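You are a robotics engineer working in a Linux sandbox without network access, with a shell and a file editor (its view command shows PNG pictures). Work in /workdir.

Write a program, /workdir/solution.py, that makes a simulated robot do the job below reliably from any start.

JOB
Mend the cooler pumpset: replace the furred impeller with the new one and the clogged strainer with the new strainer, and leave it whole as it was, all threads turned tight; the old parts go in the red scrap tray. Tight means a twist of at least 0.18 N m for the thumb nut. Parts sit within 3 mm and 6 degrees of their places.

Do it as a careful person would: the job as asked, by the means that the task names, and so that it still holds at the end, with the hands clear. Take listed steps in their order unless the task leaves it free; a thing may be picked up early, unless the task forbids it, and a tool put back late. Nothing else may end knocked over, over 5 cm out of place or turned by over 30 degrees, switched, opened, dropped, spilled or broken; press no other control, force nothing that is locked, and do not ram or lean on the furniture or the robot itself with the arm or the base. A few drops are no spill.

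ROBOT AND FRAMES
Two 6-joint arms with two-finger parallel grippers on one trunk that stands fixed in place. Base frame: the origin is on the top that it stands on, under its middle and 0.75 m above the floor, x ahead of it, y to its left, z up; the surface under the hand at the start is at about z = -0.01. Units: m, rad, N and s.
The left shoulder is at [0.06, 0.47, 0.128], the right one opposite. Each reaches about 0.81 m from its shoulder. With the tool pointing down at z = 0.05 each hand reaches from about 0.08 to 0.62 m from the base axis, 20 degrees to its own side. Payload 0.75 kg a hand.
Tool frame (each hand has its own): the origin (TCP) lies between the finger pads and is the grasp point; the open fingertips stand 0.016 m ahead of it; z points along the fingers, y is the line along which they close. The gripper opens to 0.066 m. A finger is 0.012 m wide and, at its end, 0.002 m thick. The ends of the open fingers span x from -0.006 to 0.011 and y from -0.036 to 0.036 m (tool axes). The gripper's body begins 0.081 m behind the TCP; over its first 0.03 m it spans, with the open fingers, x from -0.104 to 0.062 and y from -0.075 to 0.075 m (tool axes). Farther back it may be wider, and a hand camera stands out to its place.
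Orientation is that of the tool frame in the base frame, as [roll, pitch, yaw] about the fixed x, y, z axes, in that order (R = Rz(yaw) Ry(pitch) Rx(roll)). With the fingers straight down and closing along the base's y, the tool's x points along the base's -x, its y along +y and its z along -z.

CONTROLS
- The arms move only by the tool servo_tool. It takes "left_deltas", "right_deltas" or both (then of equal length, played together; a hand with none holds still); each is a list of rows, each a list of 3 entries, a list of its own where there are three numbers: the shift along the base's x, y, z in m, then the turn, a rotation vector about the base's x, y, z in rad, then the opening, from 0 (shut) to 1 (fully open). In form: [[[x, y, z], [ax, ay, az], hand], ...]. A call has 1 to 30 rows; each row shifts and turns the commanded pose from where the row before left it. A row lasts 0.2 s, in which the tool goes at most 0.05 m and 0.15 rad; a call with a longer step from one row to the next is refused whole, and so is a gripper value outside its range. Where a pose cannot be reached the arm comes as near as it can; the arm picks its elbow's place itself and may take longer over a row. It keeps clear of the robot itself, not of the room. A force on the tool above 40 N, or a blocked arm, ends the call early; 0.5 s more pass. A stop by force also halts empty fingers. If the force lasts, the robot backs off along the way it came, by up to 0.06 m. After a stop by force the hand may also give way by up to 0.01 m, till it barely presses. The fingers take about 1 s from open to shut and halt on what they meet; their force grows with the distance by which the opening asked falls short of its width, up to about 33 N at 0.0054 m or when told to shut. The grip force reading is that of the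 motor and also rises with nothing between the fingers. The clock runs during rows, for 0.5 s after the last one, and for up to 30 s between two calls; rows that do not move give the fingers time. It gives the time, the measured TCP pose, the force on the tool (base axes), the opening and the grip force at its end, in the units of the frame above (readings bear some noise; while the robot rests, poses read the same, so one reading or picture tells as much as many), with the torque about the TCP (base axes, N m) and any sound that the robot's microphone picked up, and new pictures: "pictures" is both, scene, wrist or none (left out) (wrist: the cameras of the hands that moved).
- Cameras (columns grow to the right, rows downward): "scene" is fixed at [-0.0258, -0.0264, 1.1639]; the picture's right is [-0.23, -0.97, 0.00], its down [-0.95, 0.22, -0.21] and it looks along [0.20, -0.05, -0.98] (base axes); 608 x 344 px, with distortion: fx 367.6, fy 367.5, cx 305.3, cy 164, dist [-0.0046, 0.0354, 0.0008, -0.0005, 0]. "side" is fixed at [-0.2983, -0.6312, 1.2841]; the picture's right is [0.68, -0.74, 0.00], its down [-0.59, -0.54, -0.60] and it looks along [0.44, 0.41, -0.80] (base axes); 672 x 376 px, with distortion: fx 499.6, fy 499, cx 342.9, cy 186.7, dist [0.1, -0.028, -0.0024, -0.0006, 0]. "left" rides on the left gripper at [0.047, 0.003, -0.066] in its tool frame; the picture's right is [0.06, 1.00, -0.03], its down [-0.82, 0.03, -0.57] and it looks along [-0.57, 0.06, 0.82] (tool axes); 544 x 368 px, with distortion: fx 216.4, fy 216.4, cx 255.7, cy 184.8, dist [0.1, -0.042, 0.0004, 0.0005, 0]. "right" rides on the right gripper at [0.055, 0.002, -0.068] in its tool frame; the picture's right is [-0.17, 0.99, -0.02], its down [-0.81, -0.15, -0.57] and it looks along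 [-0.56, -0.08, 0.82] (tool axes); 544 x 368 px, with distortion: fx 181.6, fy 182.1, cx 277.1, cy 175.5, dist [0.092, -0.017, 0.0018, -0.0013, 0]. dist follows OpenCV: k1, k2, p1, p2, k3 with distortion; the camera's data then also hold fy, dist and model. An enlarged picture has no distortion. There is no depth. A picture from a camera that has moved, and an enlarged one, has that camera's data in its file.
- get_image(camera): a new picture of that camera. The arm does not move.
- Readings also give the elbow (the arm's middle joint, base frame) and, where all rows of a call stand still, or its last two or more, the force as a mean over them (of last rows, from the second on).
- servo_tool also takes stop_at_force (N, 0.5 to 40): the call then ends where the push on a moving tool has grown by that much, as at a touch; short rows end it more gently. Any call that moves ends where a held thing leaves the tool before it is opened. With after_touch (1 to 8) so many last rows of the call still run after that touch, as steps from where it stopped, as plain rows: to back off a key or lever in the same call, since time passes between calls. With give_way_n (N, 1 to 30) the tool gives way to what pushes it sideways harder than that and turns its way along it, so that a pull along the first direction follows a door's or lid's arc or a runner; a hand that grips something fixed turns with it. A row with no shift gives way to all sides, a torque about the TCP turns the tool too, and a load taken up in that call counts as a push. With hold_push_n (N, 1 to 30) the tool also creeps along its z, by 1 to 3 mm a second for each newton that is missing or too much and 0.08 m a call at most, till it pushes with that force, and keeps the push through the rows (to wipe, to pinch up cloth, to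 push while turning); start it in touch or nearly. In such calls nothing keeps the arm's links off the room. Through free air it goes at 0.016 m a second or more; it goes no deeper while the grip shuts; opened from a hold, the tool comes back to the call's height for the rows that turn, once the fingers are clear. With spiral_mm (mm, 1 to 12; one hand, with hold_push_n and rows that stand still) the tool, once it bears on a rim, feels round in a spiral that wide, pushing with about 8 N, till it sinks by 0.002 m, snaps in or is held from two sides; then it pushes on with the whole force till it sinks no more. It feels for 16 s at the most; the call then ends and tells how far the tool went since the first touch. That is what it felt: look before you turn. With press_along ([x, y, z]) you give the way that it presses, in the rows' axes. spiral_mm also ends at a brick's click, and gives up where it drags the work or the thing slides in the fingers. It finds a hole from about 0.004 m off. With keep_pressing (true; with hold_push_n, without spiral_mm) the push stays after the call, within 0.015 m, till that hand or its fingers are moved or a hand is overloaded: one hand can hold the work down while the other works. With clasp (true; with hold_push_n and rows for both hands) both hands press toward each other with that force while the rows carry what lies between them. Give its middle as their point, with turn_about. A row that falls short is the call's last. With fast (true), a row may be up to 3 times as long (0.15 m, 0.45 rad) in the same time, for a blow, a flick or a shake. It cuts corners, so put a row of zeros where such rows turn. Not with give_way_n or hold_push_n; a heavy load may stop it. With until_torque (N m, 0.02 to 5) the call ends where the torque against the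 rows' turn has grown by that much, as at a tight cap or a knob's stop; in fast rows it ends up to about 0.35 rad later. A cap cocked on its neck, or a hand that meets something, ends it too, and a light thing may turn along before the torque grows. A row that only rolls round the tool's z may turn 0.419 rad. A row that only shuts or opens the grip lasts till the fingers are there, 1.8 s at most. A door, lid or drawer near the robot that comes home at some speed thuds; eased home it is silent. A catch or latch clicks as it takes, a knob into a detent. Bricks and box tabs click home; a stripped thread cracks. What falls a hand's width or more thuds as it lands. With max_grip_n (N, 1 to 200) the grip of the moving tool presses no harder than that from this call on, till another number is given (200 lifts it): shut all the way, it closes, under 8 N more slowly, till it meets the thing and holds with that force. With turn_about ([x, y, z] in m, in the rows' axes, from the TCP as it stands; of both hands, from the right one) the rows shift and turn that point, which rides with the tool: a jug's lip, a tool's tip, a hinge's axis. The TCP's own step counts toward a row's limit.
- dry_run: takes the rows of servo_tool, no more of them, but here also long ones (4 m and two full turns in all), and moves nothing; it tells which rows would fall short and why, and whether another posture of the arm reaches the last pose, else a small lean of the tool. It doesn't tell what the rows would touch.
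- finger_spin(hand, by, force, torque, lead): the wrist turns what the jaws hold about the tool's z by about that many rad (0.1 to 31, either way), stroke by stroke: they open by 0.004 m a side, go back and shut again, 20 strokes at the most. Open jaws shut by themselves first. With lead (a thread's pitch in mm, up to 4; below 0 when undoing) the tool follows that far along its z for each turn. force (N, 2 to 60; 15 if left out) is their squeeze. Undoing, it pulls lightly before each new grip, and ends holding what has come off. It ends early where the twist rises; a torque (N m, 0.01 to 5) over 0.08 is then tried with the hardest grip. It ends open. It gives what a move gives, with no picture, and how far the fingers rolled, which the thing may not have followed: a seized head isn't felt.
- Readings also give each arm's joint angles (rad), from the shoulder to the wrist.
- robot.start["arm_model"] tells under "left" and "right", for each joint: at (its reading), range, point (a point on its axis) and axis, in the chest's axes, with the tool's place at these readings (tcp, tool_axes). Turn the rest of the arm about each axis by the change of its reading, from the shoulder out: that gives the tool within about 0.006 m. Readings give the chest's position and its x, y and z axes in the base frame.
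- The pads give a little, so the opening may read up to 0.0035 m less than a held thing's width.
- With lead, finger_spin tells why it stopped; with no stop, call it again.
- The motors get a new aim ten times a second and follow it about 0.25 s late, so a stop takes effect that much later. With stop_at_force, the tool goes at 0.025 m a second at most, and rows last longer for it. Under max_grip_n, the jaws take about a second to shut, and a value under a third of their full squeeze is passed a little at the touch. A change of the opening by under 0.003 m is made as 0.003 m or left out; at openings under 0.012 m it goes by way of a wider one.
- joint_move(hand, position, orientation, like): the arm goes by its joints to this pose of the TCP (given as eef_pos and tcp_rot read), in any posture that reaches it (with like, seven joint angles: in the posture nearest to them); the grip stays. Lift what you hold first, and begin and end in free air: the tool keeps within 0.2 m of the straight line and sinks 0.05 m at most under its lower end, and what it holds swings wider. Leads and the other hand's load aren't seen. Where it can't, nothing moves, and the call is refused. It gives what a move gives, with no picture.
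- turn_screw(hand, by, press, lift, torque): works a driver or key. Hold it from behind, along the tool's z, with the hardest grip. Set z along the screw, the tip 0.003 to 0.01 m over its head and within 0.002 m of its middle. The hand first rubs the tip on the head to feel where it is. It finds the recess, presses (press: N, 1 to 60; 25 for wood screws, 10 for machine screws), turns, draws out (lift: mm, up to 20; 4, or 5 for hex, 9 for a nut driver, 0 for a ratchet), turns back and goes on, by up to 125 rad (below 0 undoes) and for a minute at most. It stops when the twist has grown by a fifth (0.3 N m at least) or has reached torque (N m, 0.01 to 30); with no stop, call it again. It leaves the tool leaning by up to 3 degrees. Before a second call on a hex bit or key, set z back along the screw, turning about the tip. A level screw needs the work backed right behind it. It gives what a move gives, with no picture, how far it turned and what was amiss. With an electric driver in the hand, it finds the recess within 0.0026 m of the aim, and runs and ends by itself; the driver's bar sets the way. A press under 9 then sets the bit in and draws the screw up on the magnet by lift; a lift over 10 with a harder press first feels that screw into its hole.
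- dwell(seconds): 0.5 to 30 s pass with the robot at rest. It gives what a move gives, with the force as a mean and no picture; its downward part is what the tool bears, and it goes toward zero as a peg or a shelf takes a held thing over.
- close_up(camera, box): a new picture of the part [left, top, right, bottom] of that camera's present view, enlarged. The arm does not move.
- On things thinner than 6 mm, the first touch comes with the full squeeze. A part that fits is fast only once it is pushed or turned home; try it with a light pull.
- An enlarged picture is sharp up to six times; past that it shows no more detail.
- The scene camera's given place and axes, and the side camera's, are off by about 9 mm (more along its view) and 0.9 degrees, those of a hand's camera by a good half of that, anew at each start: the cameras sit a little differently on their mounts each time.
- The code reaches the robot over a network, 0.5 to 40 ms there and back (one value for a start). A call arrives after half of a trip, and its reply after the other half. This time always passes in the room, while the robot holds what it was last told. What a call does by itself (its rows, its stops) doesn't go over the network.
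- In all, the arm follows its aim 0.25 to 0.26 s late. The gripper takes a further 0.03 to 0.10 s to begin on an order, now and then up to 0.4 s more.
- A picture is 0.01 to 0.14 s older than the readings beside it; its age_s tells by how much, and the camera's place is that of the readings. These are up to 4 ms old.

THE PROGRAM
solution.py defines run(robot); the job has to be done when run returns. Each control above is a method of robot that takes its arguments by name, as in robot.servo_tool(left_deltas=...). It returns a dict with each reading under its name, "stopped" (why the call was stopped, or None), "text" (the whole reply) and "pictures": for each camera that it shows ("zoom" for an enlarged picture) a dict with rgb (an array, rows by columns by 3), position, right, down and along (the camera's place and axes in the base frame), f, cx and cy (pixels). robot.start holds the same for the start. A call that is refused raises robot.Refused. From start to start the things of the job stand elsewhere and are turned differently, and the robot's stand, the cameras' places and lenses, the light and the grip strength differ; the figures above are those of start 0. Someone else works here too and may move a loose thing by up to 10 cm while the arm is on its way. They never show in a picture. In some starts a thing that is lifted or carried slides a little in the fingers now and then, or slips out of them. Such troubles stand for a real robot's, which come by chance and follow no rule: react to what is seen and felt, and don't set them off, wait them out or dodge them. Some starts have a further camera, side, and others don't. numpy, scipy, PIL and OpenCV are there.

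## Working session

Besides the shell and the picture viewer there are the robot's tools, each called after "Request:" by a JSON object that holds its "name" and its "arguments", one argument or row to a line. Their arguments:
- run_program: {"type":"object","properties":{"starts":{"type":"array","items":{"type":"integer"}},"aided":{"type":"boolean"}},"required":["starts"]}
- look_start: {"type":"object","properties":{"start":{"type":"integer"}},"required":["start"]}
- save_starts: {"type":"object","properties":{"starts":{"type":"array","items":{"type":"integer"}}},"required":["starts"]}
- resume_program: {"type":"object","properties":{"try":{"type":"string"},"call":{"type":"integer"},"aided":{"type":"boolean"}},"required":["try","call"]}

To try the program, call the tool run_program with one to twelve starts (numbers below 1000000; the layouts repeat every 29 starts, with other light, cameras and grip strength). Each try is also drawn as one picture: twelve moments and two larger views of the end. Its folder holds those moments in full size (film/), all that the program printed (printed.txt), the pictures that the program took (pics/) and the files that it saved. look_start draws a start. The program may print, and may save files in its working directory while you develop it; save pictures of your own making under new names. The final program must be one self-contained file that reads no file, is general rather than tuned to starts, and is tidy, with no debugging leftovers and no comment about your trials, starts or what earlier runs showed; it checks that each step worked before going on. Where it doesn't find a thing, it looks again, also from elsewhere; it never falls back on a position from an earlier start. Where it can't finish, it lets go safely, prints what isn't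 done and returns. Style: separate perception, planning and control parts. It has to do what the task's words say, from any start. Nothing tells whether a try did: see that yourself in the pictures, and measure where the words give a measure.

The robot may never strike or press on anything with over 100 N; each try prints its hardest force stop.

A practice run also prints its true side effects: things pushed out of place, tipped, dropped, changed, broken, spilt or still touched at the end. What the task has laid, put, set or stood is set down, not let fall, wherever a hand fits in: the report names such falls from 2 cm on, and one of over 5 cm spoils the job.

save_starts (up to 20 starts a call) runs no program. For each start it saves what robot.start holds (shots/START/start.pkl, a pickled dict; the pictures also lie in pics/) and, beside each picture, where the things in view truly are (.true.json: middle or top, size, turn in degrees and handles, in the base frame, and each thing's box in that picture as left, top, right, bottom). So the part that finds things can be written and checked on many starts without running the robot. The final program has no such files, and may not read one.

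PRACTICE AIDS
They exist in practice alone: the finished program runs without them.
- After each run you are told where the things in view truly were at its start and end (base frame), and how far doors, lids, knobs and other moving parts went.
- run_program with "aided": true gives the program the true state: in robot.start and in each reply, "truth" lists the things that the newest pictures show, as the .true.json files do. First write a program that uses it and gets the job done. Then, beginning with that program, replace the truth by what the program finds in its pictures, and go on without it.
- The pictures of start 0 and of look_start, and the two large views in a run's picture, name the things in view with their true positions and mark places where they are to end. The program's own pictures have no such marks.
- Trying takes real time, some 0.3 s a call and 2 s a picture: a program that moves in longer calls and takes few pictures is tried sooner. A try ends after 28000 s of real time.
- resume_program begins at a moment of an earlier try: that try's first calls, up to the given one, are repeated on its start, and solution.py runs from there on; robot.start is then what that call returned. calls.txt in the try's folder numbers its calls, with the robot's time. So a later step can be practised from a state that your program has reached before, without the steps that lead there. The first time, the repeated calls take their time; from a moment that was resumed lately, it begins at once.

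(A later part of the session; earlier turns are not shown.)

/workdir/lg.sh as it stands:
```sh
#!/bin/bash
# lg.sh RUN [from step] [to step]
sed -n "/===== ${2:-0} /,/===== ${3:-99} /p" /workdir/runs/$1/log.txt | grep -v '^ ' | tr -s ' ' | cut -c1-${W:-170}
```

```bash
cd /workdir && cat src/d_view.py src/e_table.py
```

```text
# ======================================================================================
# Perception: pictures and the fitting of shapes to their edges
# ======================================================================================

def camera_pose(picture):
    axes = np.array([picture["right"], picture["down"], picture["along"]], float).T
    return pose(picture["position"], Rotation.from_matrix(axes).as_matrix())


def lens_matrix(picture):
    return np.array([[picture["f"], 0, picture["cx"]],
                     [0, picture.get("fy", picture["f"]), picture["cy"]], [0, 0, 1]])


def zoom_box(picture, camera, points, margin=0.0):
    """The part of a camera's view that shows these points."""
    local = apply(inverse(camera), points)
    local[:, 2] = np.maximum(local[:, 2], np.linalg.norm(local[:, :2], axis=1) / 1.4)
    pixels = cv2.projectPoints(local, np.zeros(3), np.zeros(3), lens_matrix(picture),
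                               np.array(picture.get("dist", np.zeros(5)), float))[0][:, 0]
    size = np.array(picture["rgb"].shape[1::-1])
    extent = np.ptp(pixels, axis=0) + 2 * margin * picture["f"] / np.median(local[:, 2])
    half = size * np.clip((extent / size).max(), 1 / 6, 0.95) / 2
    middle = np.clip((pixels.min(0) + pixels.max(0)) / 2, half, size - half)
    return [int(round(value)) for value in (*(middle - half), *(middle + half))]


def sample(image, pixels):
    pixels = np.asarray(pixels, np.float32)
    count = pixels.size // 2
    rows = np.zeros((count // 256 + 1, 256, 2), np.float32)
    rows.reshape(-1, 2)[:count] = pixels.reshape(-1, 2).clip(-9, 9999)
    values = cv2.remap(image, rows, None, cv2.INTER_LINEAR, borderMode=cv2.BORDER_CONSTANT)
    return values.reshape((-1,) + image.shape[2:])[:count].reshape(pixels.shape[:-1] + image.shape[2:])


class View:
    """An undistorted picture, its camera's pose and what is known to stand in the way."""

    def __init__(self, picture, camera=None):
        self.lens = lens_matrix(picture)
        self.rgb = np.ascontiguousarray(picture["rgb"], np.uint8)
        if picture.get("dist") is not None:
            self.rgb = cv2.undistort(self.rgb, self.lens, np.array(picture["dist"], float))
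        self.camera = camera_pose(picture) if camera is None else camera
        self.size = np.array(self.rgb.shape[1::-1])
        self.free = np.zeros(self.rgb.shape[:2], np.uint8)
        self.free[3:-3, 3:-3] = 255
        self.obstacles = []
        tone = np.log(cv2.GaussianBlur(self.rgb.astype(np.float32), (0, 0), 0.9) + 60)
        red, green, blue = cv2.split(tone)
        tone = cv2.merge([(red + green + blue) / 3, 1.5 * (red - green), 0.75 * (red + green) - 1.5 * blue])
        dx, dy = cv2.Sobel(tone, -1, 1, 0, scale=1 / 8), cv2.Sobel(tone, -1, 0, 1, scale=1 / 8)
        self.tensor = cv2.merge([(dx * dx - dy * dy).sum(2), 2 * (dx * dy).sum(2), (dx * dx + dy * dy).sum(2)])
        self.grain = max(float(np.sqrt(np.percentile(self.tensor[::3, ::3, 2], 30))), 0.0015)

    def project(self, points):
        local = apply(inverse(self.camera), points)
        return (local @ self.lens.T)[..., :2] / np.maximum(local[..., 2:], 1e-3)

    def rays(self, pixels):
        pixels = np.asarray(pixels, float)
        lifted = np.concatenate([pixels, np.ones_like(pixels[..., :1])], -1)
        return lifted @ np.linalg.inv(self.lens).T @ self.camera[:3, :3].T

    def on_level(self, pixels, z):
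        rays = self.rays(pixels)
        return self.camera[:3, 3] + rays * (z - self.camera[2, 3]) / rays[..., 2:]

    def shows(self, points):
        seen = sample(self.free, self.project(points)) > 250
        for shape, frame in self.obstacles:
            local = inverse(frame)
            seen &= ~shape.blocks(apply(local, points), apply(local, self.camera[:3, 3]), grow=0.8)
        return seen

    def outline(self, shape, frame):
        """Visible edge points in the shape's frame, with their pixels and normals."""
        points, tangents, seen = shape.edges(apply(inverse(frame), self.camera[:3, 3]))
        seen &= self.shows(apply(frame, points))
        pixels = self.project(apply(frame, points[seen]))
        along = self.project(apply(frame, points[seen] + 1e-4 * tangents[seen])) - pixels
        along /= np.maximum(np.linalg.norm(along, axis=1, keepdims=True), 1e-9)
        return points[seen], pixels, along[:, ::-1] * [1, -1], seen

    def contrast(self, tensor, normal_x, normal_y):
        """How much the colour changes across an edge with this normal, less than along it."""
        aligned = tensor[..., 0] * (normal_x ** 2 - normal_y ** 2) + tensor[..., 1] * 2 * normal_x * normal_y
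        return np.sqrt(np.maximum(2 * aligned - tensor[..., 2], 0))

    def belief(self, contrast):
        """Contrast as a trust, from 0 to 1, that it is an edge and not grain."""
        return contrast ** 2 / (contrast ** 2 + (2.5 * self.grain + 0.004) ** 2)

    def crossings(self, pixels, normals, reach):
        """Offsets and trust of the edges met along each normal within so many pixels."""
        steps = np.arange(-reach, reach + 0.1, 0.5)
        tensor = sample(self.tensor, pixels[:, None] + steps[:, None] * normals[:, None])
        profile = self.contrast(tensor, normals[:, :1], normals[:, 1:])
        profile = cv2.GaussianBlur(profile, (5, 1), 1.0)
        before, here, after = profile[:, :-2], profile[:, 1:-1], profile[:, 2:]
        peak = (here > before) & (here >= after)
        fine = 0.25 * (after - before) / np.maximum(2 * here - before - after, 1e-9)
        return steps[1:-1] + np.where(peak, fine, 0), np.where(peak, self.belief(here), 0)


class Fit:
    """A fitted pose, the share of its edges that the picture bears out, and their number."""

    def __init__(self, frame, support=0.0, count=0):
        self.frame, self.support, self.count = frame, support, count

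    def score(self):
        return self.support * self.count / (self.count + 20)


def pixel_slopes(view, frame, points, normals):
    """Motion of edge pixels along their normals for a shift and turn in the shape's axes."""
    relative = inverse(view.camera) @ frame
    local = apply(relative, points)
    scaled = normals * [view.lens[0, 0], view.lens[1, 1]] / local[:, 2:]
    by_shift = np.c_[scaled, -(scaled * local[:, :2]).sum(1) / local[:, 2]] @ relative[:3, :3]
    return np.c_[by_shift, np.cross(points, by_shift)]


def pull_of_edges(offsets, trust, moved, blur):
    """Where the nearby edges draw each sample, and how firmly."""
    miss = offsets - moved[:, None]
    weights = trust * np.exp(-0.5 * (miss / blur) ** 2)
    total = weights.sum(1)
    return (weights * miss).sum(1) / (total + 1e-9), total / (total + 0.25)


def refine(view, shape, frame, blur=4.0, prior=None, spread=(0.02,) * 3 + (0.1,) * 3):
    """Draw a pose onto the edges; spread says how far it is likely to lie from the prior."""
    prior = frame if prior is None else prior
    stiffness = np.diag(1 / np.square(spread))
    while True:
        points, pixels, normals, _ = view.outline(shape, frame)
        if len(points) < 12:
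            return Fit(frame)
        offsets, trust = view.crossings(pixels, normals, np.ceil(2.5 * blur + 2))
        for _ in range(6):
            moved = ((view.project(apply(frame, points)) - pixels) * normals).sum(1)
            miss, weight = pull_of_edges(offsets, trust, moved, blur)
            slopes = pixel_slopes(view, frame, points, normals)
            weighted = slopes.T * weight / (2 * blur) ** 2
            step = np.linalg.solve(weighted @ slopes + stiffness, weighted @ miss - stiffness @ offset(prior, frame))
            frame = frame @ nudged(np.eye(4), step)
        if blur <= 0.8:
            break
        blur = max(0.8, blur * 0.6)
    moved = ((view.project(apply(frame, points)) - pixels) * normals).sum(1)
    support = (trust * np.exp(-0.5 * ((offsets - moved[:, None]) / 1.0) ** 2)).max(1)
    return Fit(frame, float(support.mean()), len(points))


def slide(view, shape, frame, reach, count=3):
    """The best places, with scores, for a shape that is slid by up to reach (m) across the view."""
    depth = apply(inverse(view.camera), frame[:3, 3])[2]
    _, pixels, normals, _ = view.outline(shape, frame)
    if len(pixels) < 12:
        return []
    if not hasattr(view, "layers"):
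        view.layers = []
        for angle in np.arange(12) * np.pi / 12:
            layer = view.belief(view.contrast(view.tensor, np.cos(angle), np.sin(angle)))
            layer = cv2.GaussianBlur(cv2.dilate(layer.astype(np.float32), np.ones((3, 3))), (0, 0), 1.5)
            view.layers.append((layer - 0.5 * cv2.GaussianBlur(layer, (0, 0), 8))[::2, ::2])
    span = int(np.clip(reach * view.lens[0, 0] / depth / 2, 2, 150))
    layers = [np.pad(layer, span + 1) for layer in view.layers]
    votes = np.zeros((2 * span + 1,) * 2, np.float32)
    bins = np.round(np.arctan2(normals[:, 1], normals[:, 0]) * 12 / np.pi).astype(int) % 12
    for (column, row), k in zip(np.round(pixels / 2).astype(int) + 1, bins):
        votes += layers[k][row:row + 2 * span + 1, column:column + 2 * span + 1]
    rows, columns = np.nonzero(votes == cv2.dilate(votes, np.ones((5, 5))))
    found = []
    for k in np.argsort(-votes[rows, columns])[:count]:
        pixel = view.project(frame[:3, 3]) + 2 * (np.array([columns[k], rows[k]]) - span)
        place = view.camera[:3, 3] + depth * view.rays(pixel)
        found.append((votes[rows[k], columns[k]] / (len(pixels) + 20), pose(place, frame[:3, :3])))
    return found


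def search(view, shape, guesses, reach, spread, keep=8):
    """The best fit of a shape from several guessed poses, each slid across the view."""
    found = [hit for guess in guesses for hit in slide(view, shape, guess, reach)]
    found.sort(key=lambda hit: -hit[0])
    fits = [refine(view, shape, frame, 4.0, spread=spread) for _, frame in found[:keep]]
    return max(fits, key=Fit.score, default=Fit(guesses[0]))


# ======================================================================================
# Perception: the table from above, and the things on it
# ======================================================================================

TABLE = -0.006
TRAY_RIM = 0.029
CELL = 0.003
GRID = np.dstack(np.meshgrid(np.arange(-0.06, 0.70, CELL), np.arange(-0.63, 0.63, CELL), indexing="ij"))
UPRIGHT = (0.03, 0.03, 0.008, 0.03, 0.03, 0.3)


def cell_of(points):
    cells = np.round((np.asarray(points)[..., :2] - GRID[0, 0]) / CELL).astype(int)
    return tuple(np.moveaxis(np.clip(cells, 0, np.array(GRID.shape[:2]) - 1), -1, 0))


def distance_from(point):
    return np.hypot(GRID[..., 0] - point[0], GRID[..., 1] - point[1])


def depth_in(mask):
    """How far each cell lies inside a mask."""
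    return cv2.distanceTransform(mask.astype(np.uint8), cv2.DIST_L2, 5).clip(0, 1000) * CELL


def rectangle(frame, half_x, half_y):
    local = np.abs((GRID - frame[:2, 3]) @ frame[:2, :2])
    return (local[..., 0] < half_x) & (local[..., 1] < half_y)


def smooth(layer, width):
    return cv2.GaussianBlur(layer.astype(np.float32), (0, 0), width / CELL)


class TopView:
    """Pictures laid flat on the table's grid, with their colours told against the table's own."""

    def __init__(self, views, height=0.0):
        self.seen = np.zeros(GRID.shape[:2], bool)
        rgb = np.zeros(GRID.shape[:2] + (3,), np.float32)
        points = np.dstack([GRID, np.full(GRID.shape[:2], TABLE + height)])
        for view in views:
            rays = points - view.camera[:3, 3]
            shown = (rays @ view.camera[:3, 2] > 0.03) & (np.linalg.norm(rays, axis=2) < -3 * rays[..., 2])
            shown &= view.shows(points.reshape(-1, 3)).reshape(shown.shape)
            rgb[shown] = sample(cv2.GaussianBlur(view.rgb, (0, 0), 0.8), view.project(points))[shown]
            self.seen |= shown
        red, green, blue = cv2.split(np.log(rgb + 15))
        self.tint = np.dstack([(red + green + blue) / 3, red - green, green - blue])
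        if self.seen.sum() > 500:
            self.tint -= self._background()
        self.tint[~self.seen] = 0

    def _background(self):
        x, y = GRID[..., 0] - 0.3, GRID[..., 1]
        terms = np.dstack([np.ones_like(x), x, y, x * x, x * y, y * y])
        known, tint = terms[self.seen][::7], self.tint[self.seen][::7]
        grey = np.exp(-(tint[:, 1:] ** 2).sum(1) / 0.3 ** 2)
        scatter = np.array([0.2, 0.05, 0.05])
        likeness = [grey * np.exp(-(((tint - one) / scatter) ** 2).sum(1)) for one in tint[::len(tint) // 60]]
        weight = max(likeness, key=np.sum)
        for _ in range(8):
            normal = known.T * weight @ known + np.diag([1e-9] + [3e-4 * weight.sum()] * 5)
            factors = np.linalg.solve(normal, known.T * weight @ tint)
            weight = np.exp(-(((tint - known @ factors) / scatter) ** 2).sum(1))
        return terms @ factors

    def cluttered(self):
        """Cells that do not show bare table."""
        tint = smooth(self.tint, CELL)
        relief = np.hypot(*np.gradient(tint[..., 0]))
        odd = (np.hypot(tint[..., 1], tint[..., 2]) > 0.12) | (tint[..., 0] > 0.3) | (relief > 0.05)
        odd = ndimage.binary_fill_holes(ndimage.binary_closing(odd & (depth_in(self.seen) > 0.01), iterations=2))
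        return ndimage.binary_opening(odd)

    def leaflet(self):
        """Cells that a large, light thing covers."""
        light = (self.tint[..., 0] > 0.25) & (np.hypot(self.tint[..., 1], self.tint[..., 2]) < 0.3)
        labels, _ = ndimage.label(ndimage.binary_opening(light & (GRID[..., 0] > 0.05)))
        large = np.bincount(labels.ravel()) * CELL ** 2 > 0.007
        grown = depth_in(~large[labels] | (labels == 0)) < 0.06
        return depth_in(ndimage.binary_fill_holes(grown)) > 0.05

    def red(self):
        tint = smooth(self.tint, CELL / 2)
        return (tint[..., 1] > 0.25) & (tint[..., 1] > 1.15 * tint[..., 2])

    def spots(self, colour, radius, count, allowed=True):
        """The middles of the patches of about this radius that stand out most in this colour."""
        match = np.clip(self.tint @ colour, 0, 1.2) * allowed
        score = smooth(match, 0.6 * radius) - smooth(match, 1.4 * radius)
        peaks = np.argwhere((score == ndimage.maximum_filter(score, int(2 * radius / CELL))) & (score > 0.025))
        peaks = sorted(map(tuple, peaks), key=lambda cell: -score[cell])
        return [np.r_[GRID[cell], TABLE] for cell in peaks[:count]]


class Tray:
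    """The scrap tray: a rectangle whose frame lies on the table with x along its longer side."""

    def __init__(self, frame, size):
        self.frame, self.size = frame, size

    @staticmethod
    def find(top):
        labels, count = ndimage.label(ndimage.binary_opening(ndimage.binary_fill_holes(top.red()), iterations=3))
        if not count:
            return None
        cells = GRID[labels == np.bincount(labels.ravel())[1:].argmax() + 1]
        middle, size, angle = cv2.minAreaRect(cells.astype(np.float32))
        if min(size) < 0.11 or max(size) > 0.3 or len(cells) * CELL ** 2 < 0.75 * size[0] * size[1]:
            return None
        turn = angle * DEG + (size[0] < size[1]) * np.pi / 2
        return Tray(pose([*middle, TABLE]) @ spin(turn), np.array([max(size), min(size)]) - 0.006)

    def follow(self, top):
        """Fit the tray to another view; returns how far it has moved."""
        evidence = np.where(top.red(), 1.0, -0.7 * top.seen).astype(np.float32)
        steps = np.arange(-55, 56) * CELL
        window = np.dstack(np.meshgrid(steps, steps, indexing="ij"))
        reluctance = 600 * np.minimum(distance_from(self.frame[:3, 3]), 0.1)
        options = []
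        for turn in np.arange(-45, 46, 3) * DEG:
            axes = (self.frame @ spin(turn))[:3, :3]
            inside = (np.abs(window @ axes[:2, :2]) < self.size / 2).all(2).astype(np.float32)
            score = smooth(cv2.filter2D(evidence, -1, inside, borderType=cv2.BORDER_CONSTANT), CELL)
            score -= reluctance + 60 * abs(turn)
            cell = np.unravel_index(score.argmax(), score.shape)
            options.append((score[cell] / inside.sum(), pose([*GRID[cell], TABLE], axes)))
        share, frame = max(options, key=lambda option: option[0])
        if share < 0.1:
            raise Trouble("the scrap tray is out of sight")
        moved, self.frame = gap(self.frame, frame), frame
        return length(moved[:3]) + 0.06 * length(moved[3:])


def find_pump(view, place):
    """The whole pumpset near a place on the table: its fit and its scale."""
    shape = pump_shape(1.0, [part for part in pumpset(1.0).values() if part.mounted])
    eye = view.camera[:3, 3]
    guesses = [pose(eye + (place - eye) / scale) @ up(RIM_HEIGHT * MM) @ spin(yaw * DEG)
               for scale in (0.92, 0.98, 1.04, 1.10, 1.16) for yaw in range(-90, 90, 6)]
    fit = search(view, shape, guesses, 0.07, (0.1, 0.1, 0.1, 0.015, 0.015, 0.1), keep=4)
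    foot = apply(fit.frame, [0, 0, -RIM_HEIGHT * MM])
    scale = (TABLE - eye[2]) / (foot[2] - eye[2])
    fit.frame = pose(eye + (foot - eye) * scale) @ up(RIM_HEIGHT * MM * scale) @ spin(yaw_of(fit.frame))
    return fit, scale


def find_standing(view, part, frame, reach):
    """A part that stands near a frame, however it is turned."""
    period = 360 // part.kind.symmetry if part.kind.symmetry else 0
    guesses = [frame @ spin(yaw * DEG) for yaw in np.arange(-period / 2, period / 2, 7.5)] or [frame]
    return search(view, part.shape, guesses, reach, UPRIGHT, keep=5)


class SceneCamera:
    def __init__(self, robot):
        self.robot, self.picture = robot, robot.start["pictures"]["scene"]
        self.correction = np.eye(4)

    def map_view(self, points, margin=0.0):
        camera = self.correction @ camera_pose(self.picture)
        reply = self.robot.close_up(camera="scene", box=zoom_box(self.picture, camera, points, margin))
        return View(reply["pictures"]["zoom"], camera)

    def overview(self):
        return [self.map_view(corners(0.33, 0.31, TABLE, TABLE) + [0.33, y, 0]) for y in (-0.28, 0.28)]


class Bench:
    """What is known of the table and the things on it."""

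    def __init__(self, robot):
        self.scene = SceneCamera(robot)
        self.pump, self.scale, self.parts = None, 1.0, {}
        self.tray = None
        self.seen = self.clutter = self.leaflet = np.zeros(GRID.shape[:2], bool)

    def survey(self):
        self.views = self.scene.overview()
        top = TopView(self.views)
        self.seen, self.clutter, self.leaflet = top.seen, top.cluttered(), top.leaflet()
        if self.pump is not None:
            self.leaflet &= distance_from(self.pump[:3, 3]) > 0.13
        self.spot_tray(self.scene)

    def _overview(self, eye):
        return self.views if eye is self.scene else eye.overview()

    def spot_tray(self, eye):
        tray = Tray.find(TopView(self._overview(eye), TRAY_RIM))
        if tray and (self.tray is None or (tray.size > self.tray.size - 0.015).all()):
            self.tray = tray
        return tray is not None

    def spot_pump(self, eye):
        allowed = ~self.leaflet & ~self.tray_cells(0.015)
        for place in TopView(self._overview(eye)).spots(YELLOWISH, 0.08, 4, allowed):
            fit, scale = find_pump(eye.map_view(corners(0.1, 0.1, 0, 0.15) + place), place)
            if fit.support > 0.5 and fit.count > 300 and 0.85 < scale < 1.25:
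                self.pump, self.scale, self.parts = fit.frame, scale, pumpset(scale)
                return True
        return False

    def spot_part(self, eye, part):
        allowed = ~self.leaflet & (distance_from(self.pump[:3, 3]) > 0.05)
        for other in self.parts.values():
            if other is not part and other.frame is not None:
                allowed &= distance_from(other.frame[:3, 3]) > other.kind.radius * other.unit + 0.006
        top = TopView(self._overview(eye), 0.5 * part.kind.height * part.unit)
        places = top.spots(part.colour, part.kind.radius * part.unit, 6, allowed)
        if part.frame is not None:
            places.insert(0, part.frame[:3, 3])
        for place in places:
            guess = pose(place, None if part.frame is None else part.frame[:3, :3])
            view = eye.map_view(corners(part.extent, part.extent, 0, 0.04) + place, 0.015)
            view.obstacles.append((self.stack(), self.pump))
            fit = find_standing(view, part, guess, 0.025)
            if fit.support > 0.58 and fit.count > 60:
                part.frame = fit.frame
                return True
        return False

    def stack(self, without=None):
        return pump_shape(self.scale, [part for part in self.parts.values() if part.mounted and part is not without])

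    def tray_cells(self, margin=0.0):
        if self.tray is None:
            return np.zeros(GRID.shape[:2], bool)
        return rectangle(self.tray.frame, *(self.tray.size / 2 + margin))

    def in_tray(self, part):
        return part.frame is not None and self.tray_cells(-0.015)[cell_of(part.frame[:3, 3])]

    def heights(self, without=None):
        """How high things may stand over each cell."""
        heights = 0.05 * self.clutter
        heights[self.tray_cells(0.015)] = TRAY_RIM
        heights[self.tray_cells(-0.012)] = 0.004
        unit = self.scale * MM
        if self.pump is not None:
            points = apply(inverse(self.pump), np.dstack([GRID, 0 * heights + TABLE])[self.clutter])
            eye = apply(inverse(self.pump), self.views[0].camera[:3, 3])
            heights[self.clutter] = np.where(self.stack().blocks(points, eye, 12), 0.004, heights[self.clutter])
        for part in sorted(self.parts.values(), key=lambda part: part is not without):
            for middle, radius in part.discs(part.frame) if part.frame is not None else ():
                margin, height = (0.03, 0) if part is without else (0.003, part.kind.height * unit + 0.004)
                heights[distance_from(middle) < radius + margin] = height
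        layers = [(self.leaflet, np.minimum(0.03 + 3 * depth_in(self.leaflet), 0.28)),
                  (distance_from([0, 0]) < 0.055, 0.04), (distance_from([0, 0]) < 0.03, 1.0),
                  ((GRID[..., 0] < 0.16) & (np.abs(GRID[..., 1]) > 0.36), 0.08)]
        if self.pump is not None:
            top = max([STUD_TOP] + [part.kind.seat + part.rise + part.kind.height
                                    for part in self.parts.values() if part.mounted and part is not without])
            layers += [(rectangle(self.pump, 60 * unit, 100 * unit), 0.018),
                       (distance_from(self.pump[:3, 3]) < 46 * unit, 33 * unit),
                       (distance_from(self.pump[:3, 3]) < 35 * unit, (RIM_HEIGHT + min(top, 38)) * unit),
                       (rectangle(self.pump, 13 * unit, 63 * unit), (RIM_HEIGHT + top) * unit),
                       (rectangle(self.pump @ pose([35 * unit, 0, 0]), 35 * unit, 9 * unit), RIM_HEIGHT * unit)]
        return np.max([heights] + [cells * height for cells, height in layers], axis=0)
```

```bash
cd /workdir && cat src/f_plan.py; cat dev/exp5.py dev/calls.py dev/lib.py
```

```text
# ======================================================================================
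# Planning: reach, clearance, grasps, places and routes
# ======================================================================================

class Kinematics:
    """An arm's joints: swing, lean, elbow bend, forearm roll, wrist pitch and tool roll."""

    def __init__(self, start, side):
        model, joints = start["arm_model"][side], [0, 1, 3, 4, 5, 6]
        points = np.array(list(model["point"]) + [model["tcp"]]) + start["chest position"]
        self.shoulder = points[1]
        self.upper, self.fore, self.hand = (length(points[b] - points[a]) for a, b in ((1, 3), (3, 5), (5, 7)))
        self.span = 0.988 * (self.upper + self.fore)
        zero = np.array(model["at"])[joints] - self.solve(pose(points[7], np.transpose(model["tool_axes"])))
        self.limits = np.array(model["range"])[joints] - zero[:, None]

    def elbow(self, angles):
        return pose(self.shoulder) @ spin(angles[0]) @ pitch(angles[1]) @ up(self.upper) @ pitch(angles[2])

    def forward(self, angles):
        wrist = spin(angles[3]) @ pitch(angles[4]) @ spin(angles[5])
        return self.elbow(angles) @ up(self.fore) @ wrist @ up(self.hand)

    def wrist(self, tool):
        """From the shoulder to the wrist."""
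        return tool[:3, 3] - self.hand * tool[:3, 2] - self.shoulder

    def solve(self, tool):
        x, y, z = self.wrist(tool)
        cosine = (x * x + y * y + z * z - self.upper ** 2 - self.fore ** 2) / (2 * self.upper * self.fore)
        bend = np.arccos(np.clip(cosine, -1, 1))
        lean = np.arctan2(np.hypot(x, y), z) - np.arctan2(np.sin(bend), self.upper / self.fore + np.cos(bend))
        arm = [np.arctan2(y, x), lean, bend]
        turn = self.elbow(arm)[:3, :3].T @ tool[:3, :3]
        return np.r_[arm, np.arctan2(turn[1, 2], turn[0, 2]), tilt_of(turn), np.arctan2(turn[2, 1], -turn[2, 0])]

    def jacobian(self, angles, point=(0, 0, 0)):
        here = self.forward(angles) @ pose(point)
        return np.array([gap(here, self.forward(angles + step) @ pose(point)) for step in 1e-5 * np.eye(6)]).T / 1e-5

    def spare(self, tool):
        """How much farther (m) the arm could reach; below zero if a joint is near its end."""
        angles = self.solve(tool)
        room = np.minimum(angles - self.limits[:, 0], self.limits[:, 1] - angles)
        if room.min() < 0.05 or room[5] < 0.3 or angles[4] < 0.5:
            return -1.0
        return self.span - length(self.wrist(tool))

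    def eased(self, tool):
        """The pose, leaning outward just as far as the arm needs to reach it."""
        outward = tool[:3, 3] - self.shoulder
        step = np.array([0, 0, 0, outward[1], -outward[0], 0]) * 0.005 / length(outward[:2])
        for _ in range(200):
            if length(self.wrist(tool)) < self.span and self.solve(tool)[4] < self.limits[4, 1] - 0.04:
                break
            tool = nudged(tool, step)
        return tool

    def between(self, start, end, shares):
        """Poses along a straight line, turning the way round that the wrist allows."""
        (lean_a, yaw_a), (lean_b, yaw_b) = lean_and_yaw(start), lean_and_yaw(end)
        change = self.solve(end) - self.solve(start)
        turn = change[0] - change[5] + wrap(yaw_b - yaw_a - change[0] + change[5])
        return [self.eased(pose(start[:3, 3] + share * (end[:3, 3] - start[:3, 3]),
                                rot(lean_a + share * (lean_b - lean_a))) @ spin(yaw_a + share * turn) @ DOWN)
                for share in shares]


def lean_and_yaw(tool):
    axis = np.array([tool[1, 2], -tool[0, 2], 0])
    lean = axis * np.arctan2(length(axis), -tool[2, 2]) / max(length(axis), 1e-9)
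    return lean, yaw_of(pose(axes=rot(-lean)) @ tool @ DOWN)


def hand_points():
    """Points (m) on the open fingers, and on the gripper's body and camera."""
    rims = [(-2, 9, 36, 16), (-8, 12, 43, 0), (-16, 17, 55, -25), (-25, 20, 70, -50)]
    fingers = [(x, y, z) for back, front, half, z in rims for x in (back, front) for y in (-half, 0, half)]
    body = [(x, y, z) for x in (-104, -76, -48, -20, 8, 35, 62) for y in range(-75, 76, 25) for z in (-81, -125)]
    camera = [(x, y, z) for x, z in ((45, -52), (80, -72), (95, -100)) for y in (-25, 25)]
    return np.array(fingers) * MM, np.array(body + camera) * MM


class Obstacles:
    """Distances to whatever stands on the table, from a map of its heights."""

    LEVEL = 0.006
    FINGERS, BODY = hand_points()

    def __init__(self, heights):
        flat = np.array([np.minimum(depth_in(heights <= z), 0.06) for z in np.arange(0, 0.38, self.LEVEL)])
        self.field = flat.copy()
        for rise in range(1, 10):
            self.field[rise:] = np.minimum(self.field[rise:], np.hypot(flat[:-rise], (rise - 0.5) * self.LEVEL))

    def distance(self, points):
        levels = np.clip(np.round((points[:, 2] - TABLE) / self.LEVEL).astype(int), 0, len(self.field) - 1)
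        return float(self.field[(levels,) + cell_of(points)].min())

    def clearance(self, model, tool, fingers=True, load=None):
        """The room round an arm; its fingers, being better placed than the rest, need less."""
        wrist, elbow = model.shoulder + model.wrist(tool), model.elbow(model.solve(tool))[:3, 3]
        links = np.vstack([np.linspace(elbow, wrist, 9), np.linspace(wrist, apply(tool, [0, 0, -0.125]), 4)])
        body = apply(tool, self.BODY)
        room = [self.distance(body), body[:, 2].min() - TABLE, 2 * (self.distance(links) - 0.035)]
        if fingers:
            room.append(2.5 * self.distance(apply(tool, self.FINGERS)))
        if load is not None:
            room.append(1.5 * self.distance(apply(tool, load)))
        return min(room)


def grasp_of(part, yaw, slant=0.0):
    """The tool's pose in a part's frame, with the pads on its gripping cylinder."""
    pad = np.array([0.0 if part.kind is NUT and not slant else 0.0025, 0, 0.008])
    return spin(yaw) @ up(part.kind.shoulder * part.unit + 0.012) @ pitch(slant) @ DOWN @ pose(-pad)


class Place(NamedTuple):
    frame: np.ndarray
    where: str          # "pump", "table" or "tray"
    cost: float = 0.0


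class Carry(NamedTuple):
    cost: float
    hand: object
    grasp: np.ndarray
    target: Place


def pose_cost(hand, place, grasp, obstacles):
    """How awkward it is to hold a part at a place; infinite if it can't be done."""
    tool = place.frame @ grasp
    spare = min(hand.model.spare(hand.expect(tool)), hand.model.spare(hand.expect(up(0.025) @ tool)))
    if spare < 0:
        return np.inf
    room = obstacles.clearance(hand.model, tool, fingers=place.where == "table")
    if room < 0.004:
        return np.inf
    return place.cost + (max(0.04 - room, 0) / 0.009) ** 2 + (max(0.02 - spare, 0) / 0.012) ** 2


def plan_delivery(hand, part, grasp, targets, obstacles, cost=0.0, best=Carry(np.inf, None, None, None)):
    """The best target for a part that is held in this way, unless a better plan is known."""
    for target in targets:
        total = cost + 0.1 * abs(yaw_of(target.frame @ grasp @ DOWN))
        if target.where == "pump":
            askew = (target.frame @ grasp)[:3, 1] @ targets[0].frame[:3, 0]
            total += askew ** 2 * (4 if part.kind.ears else 1)
        if total + target.cost < best.cost:
            total += pose_cost(hand, target, grasp, obstacles)
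            best = Carry(total, hand, grasp, target) if total < best.cost else best
    return best


def plan_carry(hands, part, source, targets, obstacles):
    """The best hand, grasp and target for taking a part from one place to another."""
    best = Carry(np.inf, None, None, None)
    for slant in np.array([0, -12, 12, -24, 24, -36, 36]) * DEG:
        for hand in hands:
            for yaw in np.arange(24) * 15 * DEG:
                grasp = grasp_of(part, yaw, slant)
                cost = (slant / (15 * DEG)) ** 2 + pose_cost(hand, source, grasp, obstacles)
                if cost < best.cost:
                    best = plan_delivery(hand, part, grasp, targets, obstacles, cost, best)
    return best


def parking_places(free, part, near, hands, count=6):
    """Places on the bare table, close to a point, that all these hands reach."""
    room = depth_in(free) - max(part.extent, 0.03)
    cost = np.where(room > 0.012, (np.maximum(0.05 - room, 0) / 0.015) ** 2, np.inf) + distance_from(near) / 0.1
    for hand in hands:
        radius = distance_from(hand.model.shoulder - hand.shift)
        cost += (np.maximum(np.abs(radius - 0.39) - 0.11, 0) / 0.03) ** 2
    places = []
    while len(places) < count and np.isfinite(cost.min()):
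        cell = np.unravel_index(cost.argmin(), cost.shape)
        places.append(Place(pose([*GRID[cell], TABLE]), "table", cost[cell]))
        cost[distance_from(GRID[cell]) < 0.05] = np.inf
    if not places:
        raise Trouble(f"there is no free place for the {part.name}")
    return [place._replace(frame=place.frame @ spin(yaw * DEG)) for place in places for yaw in range(0, 360, 45)]


def tray_room(tray, part, frame, others):
    """The least gap from a part to the tray's walls and to other discs, all in the tray's frame."""
    gaps = []
    for middle, radius in part.discs(frame):
        gaps.append((tray.size / 2 - 0.008 - np.abs(middle[:2])).min() - radius)
        gaps += [length((middle - other)[:2]) - radius - size for other, size in others]
    return min(gaps)


def tray_places(tray, part, others):
    """Places in the tray; a part with ears lies aslant and leaves a corner free."""
    frames = []
    for x, y in ((1, 1), (1, -1), (-1, 1), (-1, -1)):
        if part.kind.ears:
            middle = pose([*(tray.size * [-0.08 * x, -0.07 * y]), 0.004])
            frames += [middle @ spin((x * y * 52 + turn) * DEG) for turn in (0, 180)]
        else:
            middles = [pose([*((tray.size / 2 - 0.008 - part.extent - margin * MM) * [x, y]), 0.004])
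                       for margin in range(6, 30, 2)]
            middle = max(middles, key=lambda frame: tray_room(tray, part, frame, others))
            frames += [middle @ spin(turn * DEG) for turn in range(0, 360, 45)]
    return [Place(tray.frame @ frame, "tray", max(0.015 - tray_room(tray, part, frame, others), 0) / 0.002)
            for frame in frames]


def lookouts(hand, obstacles):
    """Poses from which a hand's camera overlooks the table."""
    shoulder = hand.model.shoulder
    for radius, swing in ((0.40, 40), (0.32, 75), (0.46, 62), (0.46, 20), (0.28, 10)):
        place = apply(pose(shoulder) @ spin(-np.sign(shoulder[1]) * swing * DEG), [radius, 0, 0.27 - shoulder[2]])
        for roll in (-2.3, -0.8, 0.8, 2.3):
            tool = pose(place) @ DOWN
            tool = tool @ spin(roll - hand.model.solve(tool)[5])
            if obstacles.clearance(hand.model, tool) > 0.04:
                yield tool


def plan_route(model, start, end, obstacles, load):
    """Poses to pass between two others: up, across as low as is safe, and down."""
    best, lowest = (-np.inf, None), max(start[2, 3], end[2, 3])
    for height in np.arange(lowest, max(lowest, 0.30) + 0.01, 0.02):
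        first, last = (up(height - frame[2, 3]) @ frame for frame in (start, end))
        for turning in ([], [pose(first[:3, 3], last[:3, :3])], [pose(last[:3, 3], first[:3, :3])]):
            route = [first] + turning + [last]
            if any(abs(model.solve(frame)[5]) > 2.8 for frame in turning):
                continue
            room = min(obstacles.clearance(model, tool, load=load) for a, b in zip(route, route[1:])
                       for tool in model.between(a, b, np.linspace(0.04, 0.96, 16)))
            if room > 0.035:
                return route + [end]
            if room - 0.003 > best[0]:
                best = (room, route + [end])
            if not turning and height < 0.24:
                break
    return best[1]



def mid(robot,run,k,call):
    REC[0]=robot=Recorder(robot)
    job,_=Loader(open(f'/workdir/runs/{run}/ck{k}.pkl','rb')).load();robot.calls=call
    for h in job.hands:
        h._read(robot.start);h.wound=np.clip(h.effort*h.GIVE,-h.slack,h.slack);h.command=h.angles+h.sag+h.wound
    return robot,job
def nut_yaw(robot,h):
    robot.get_image(camera=h.side)
    t=min((t for t in robot.truth if 'nut' in t['name']),key=lambda t:length(np.array(t['centre'])-h.tool[:3,3]))
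    return t['yaw'],t['centre'][2]
def run(robot):
    robot,job=mid(robot,'015_start3',10,670)
    h=job.hands[1];w=job.workers[h];nut=job.bench.parts['right nut'];nut.rise=0;h.opening=0;h.held=nut
    try:
        w.watch_mounted(nut,(0,),0.012)
        w.grip_nut(nut,-END_OF_ROLL,200);p0=h.tool.copy();last=None;still=0
        for i in range(70):
            h.roll(h.angles[5]+h.wound[5]+(0.12 if h.effort[5]<.13 and not still else .04),rest=4)
            y,z=nut_yaw(robot,h);still+=y==last;last=y
            print('%.0f nut %s %s tw %.2f lag %.0f w %.1f'%(h.angles[5]/DEG,y,z,h.effort[5],h.wound[5]*1e3,h.width*1e3),np.round(offset(h.tool,p0)[:3]*1e3,1))
            if still>10 or h.angles[5]>2.8: break
    except Exception: print(traceback.format_exc()[-400:])
    finally: flush_views();pickle.dump(robot.trace,open('trace.pkl','wb'))
import pickle,sys,numpy as np
np.set_printoptions(precision=2,suppress=True,linewidth=200)
tr=pickle.load(open(f'/workdir/runs/{sys.argv[1]}/trace.pkl','rb'))
a,b=int(sys.argv[2]),int(sys.argv[3])
for n,name,k,r in tr:
    if a<=n<=b and name!='close_up':
        s='left' if 'left_deltas' in k or k.get('hand')=='left' else 'right'
        rows=k.get(s+'_deltas',[[[0,0,0],[0,0,0],0]])
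        print(n,'%.1f'%r['t'],s[0],len(rows),'d',np.sum([x[0] for x in rows],0)*1e3,'pos',np.array(r[s+'_eef_pos'])*1e3,'F',np.array(r[s+'_force']),'M',np.array(r[s+'_moment']),'w',r[s+'_gripper_width'],r[s+'_grasp_force'],'q',np.array(r[s+'_joint angles'])[[0,1,3,4,5,6]].tolist() if len(sys.argv)>4 else '')
import glob,pickle,sys,os
for f in sorted(glob.glob('/workdir/src/[a-z]_*.py')): exec(compile(open(f).read(),f,'exec'))
from plot import grid,panel
np.set_printoptions(precision=2,suppress=True,linewidth=200)
def draw(view,items,text='',z=1,crop=None):
    im=cv2.resize(view.rgb,None,fx=z,fy=z,interpolation=cv2.INTER_CUBIC);allp=[]
    for k,(sh,T) in enumerate(items):
        px=view.outline(sh,T)[1];allp.append(px)
        for p in px:
            x,y=np.round((p+.5)*z-.5).astype(int);im[y:y+1+(z>1.5),x:x+1+(z>1.5)]=[(0,255,0),(255,0,255),(0,255,255)][k%3]
    if crop:
        P=np.vstack(allp);c=((P.min(0)+P.max(0))/2*z).astype(int) if len(P) else np.array(im.shape[1::-1])//2
        x=max(0,min(c[0]-crop[0]//2,im.shape[1]-crop[0]));y=max(0,min(c[1]-crop[1]//2,im.shape[0]-crop[1]));im=im[y:y+crop[1],x:x+crop[0]].copy()
    cv2.putText(im,text,(3,14),0,.45,(255,255,0));return im
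def fmt(g): return np.r_[g[:3]*1e3,g[3:]/DEG]
def bundle(obs,D,free,blurs=(4,3,2,2,1.5,1,1,.8,.8),sig=3.):
    """obs: dicts view,model,T,key(start) ; D holds dims plus (key,name) per-start entries"""
    D0=dict(D)
    def mk(o,D):
        d={k:v for k,v in D.items() if isinstance(k,str)};d.update({k[1]:v for k,v in D.items() if not isinstance(k,str) and k[0]==o['key']})
        return o['model'](d,Shape(o['scale']))
    for blur in blurs:
      for rep in range(2):
        n=len(free);H=np.eye(n)/sig**2;g=np.array([D0[k]-D[k] for k in free])/sig**2;back=[]
        for o in obs:
            v,T=o['view'],o['T'];sh=mk(o,D);P,px,nr,seen=v.outline(sh,T)
            off,tr=v.crossings(px,nr,np.ceil(2.5*blur+2));miss,w=pull_of_edges(off,tr,np.zeros(len(P)),blur)
            o['sup']=(tr*np.exp(-.5*off**2)).max(1).mean();w=w/blur**2
            A=pixel_slopes(v,T,P,nr);B=np.zeros((len(P),n));eye=apply(inverse(T),v.camera[:3,3])
            for i,k in enumerate(free):
                if not isinstance(k,str) and k[0]!=o['key']:continue
                d=dict(D);d[k]+=1e-3;s2=mk(o,d);s2.cylinders=[];s2.boxes=[];Q=s2.edges(eye)[0]
                if len(Q)==len(seen):B[:,i]=((Q[seen]-P)*A[:,:3]).sum(1)/1e-3
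            K=np.diag(1/np.square(o.get('spread',[.02]*3+[.05]*3)));o.setdefault('prior',T)
            Ai=np.linalg.inv(A.T*w@A+K);AB=A.T*w@B;ga=A.T*w@miss-K@offset(o['prior'],T)
            H+=B.T*w@B-AB.T@Ai@AB;g+=B.T*w@miss-AB.T@Ai@ga;back.append((Ai,AB,ga))
        x=np.linalg.solve(H,g)
        for k,dx in zip(free,x):D[k]+=dx
        for o,(Ai,AB,ga) in zip(obs,back):o['T']=o['T']@nudged(np.eye(4),Ai@(ga-AB@x))
    return dict(zip(free,np.sqrt(np.diag(np.linalg.inv(H)))))
```

```bash
cd /workdir && for s in 33 3 6 1; do echo == $s; W=140 ./lg.sh 015_start$s 5 6 | grep -E 'close_on|feed|heave|TROUBLE' | head -12; done; ls runs | tail -20
```

```text
== 33
[314 471] close_on 16.1 of 18.0 hold [-9.72 -0.59 34.37] [23.34 0.06]
[316 473] feed left 23.7 F [ -9.8 18.8 -15.7] err [ 0. -0.2 23.66 -0.92 0.06 0.33]
[325 482] heave left 20.2 F [ 6.3 -8.7 9.3] wound [ 0. 22.2 0. 0. 0. 0. ]
[328 484] feed left 19.1 F [-10.8 18.2 -25.4] err [ 0.2 -0.8 19.06 -0.9 -0.17 0.18]
[338 494] heave left 16.3 F [ 7.8 -13.8 10.4] wound [ 0. 22.3 0. 0. 0. 0. ]
[340 496] feed left 16.3 F [ -9.1 14.3 -20. ] err [ 0. 0. 16.26 0. 0. 0. ]
[349 505] heave left 9.9 F [ 8.2 -13.4 10.4] wound [ 0. 22.28 0. 0. 0. 0. ]
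[350 506] !! TROUBLE the furred impeller does not come off ['run', 'attempt', 'move', 'take_off', 'draw_off']
[371 539] close_on 16.1 of 18.0 hold [-7.76 -0.38 31.38] [23.72 -0.39]
[373 541] feed left 8.7 F [ -9.6 17.4 -15.1] err [ 0.3 -0.5 8.7 -0.46 -0.04 0.08]
[375 543] heave left -1.6 F [ 4.3 -10.5 -1.2] wound [ 0.09 -28.99 13.93 -1.67 -10.75 -1.76]
[378 550] !! TROUBLE the left arm was stopped on its way ['attempt', 'move', 'set_down', 'travel', 'glide']
== 3
[298 430] close_on 14.7 of 16.5 hold [ 3.11 0.21 32.03] [-0.29 -0.43]
[300 431] feed left 22.1 F [ -6.4 23.4 -20.5] err [-0.1 0.2 22.06 -0.17 -0.04 0.32]
[312 443] heave left 18.2 F [ 3.8 -13. 8.8] wound [ 0. 22.45 0. 0. 0. 0. ]
[315 446] feed left 16.6 F [ -7.1 24.4 -25.9] err [ 0. -0.2 16.56 -0.46 -0.02 -0.05]
[323 454] heave left 8.4 F [ 0.4 -2.7 0.1] wound [ 0. 22.5 0. 0. 0. 0. ]
[327 457] feed left -5.7 F [-5.2 14.9 -8. ] err [-0.1 -0.2 -5.74 0.1 0.06 0.13]
[344 476] feed left 19.6 F [-1.8 -0.6 24.9] err [ -0.88 0.38 -19.62 0.22 0.51 -0.56]
== 6
[327 471] close_on 16.1 of 18.0 hold [ 8.92 -0.14 32.81] [-12. -0.17]
[328 472] feed left 24.6 F [ -7.9 23.5 -16.7] err [ 0. 0. 24.64 -0.17 -0.11 -0.08]
[341 485] heave left 19.7 F [ 3. -4.8 -20.6] wound [ -3.87 -98.87 -18.31 -0.19 -22.9 0.19]
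[343 487] feed left 19.7 F [ -6.6 20.7 -14.3] err [ 0. 0. 19.74 0. -0. 0.11]
[357 500] heave left 7.4 F [ 5.8 -17.6 12.4] wound [ 0. 22. 0. 0. 0. 0.]
[359 502] feed left 7.4 F [ -5.2 12.7 -14.7] err [ 0. -0.1 7.44 0. 0. 0. ]
[360 503] heave left -6.8 F [ 5.6 -17. 2.2] wound [-0.9 -7.2 0.4 1.37 -3.1 -1.61]
[380 525] feed left 14.0 F [ 2.2 -1.6 16.5] err [ -1.24 1.65 -13.99 0.2 0.55 0.02]
== 1
[345 483] close_on 14.6 of 15.8 hold [-6.66 -1.19 29.44] [23.39 -0.01]
[347 485] feed left 21.8 F [-11.3 18.7 -15.5] err [ 0. -0.4 21.79 -0.46 -0.03 0.11]
[356 493] heave left 13.1 F [-2.5 3.5 0.5] wound [ 0. 22.96 0. 0. 0. 0. ]
[359 496] feed left 0.7 F [-5.9 10.7 -5.6] err [-0.7 0.4 0.69 0.4 0.08 -0.08]
[381 520] feed left 9.4 F [-5.1 5.5 15.6] err [-0.09 0.69 -9.45 0.33 -0.33 0.03]
011_start36
011_start37
011_start39
011_start40
011_start41
011_start42
011_start43
012_start3
012_start33
012_start6
013_start1
013_start3
013_start33
013_start6
014_start6
015_start1
015_start3
015_start33
015_start6
016_start3
```

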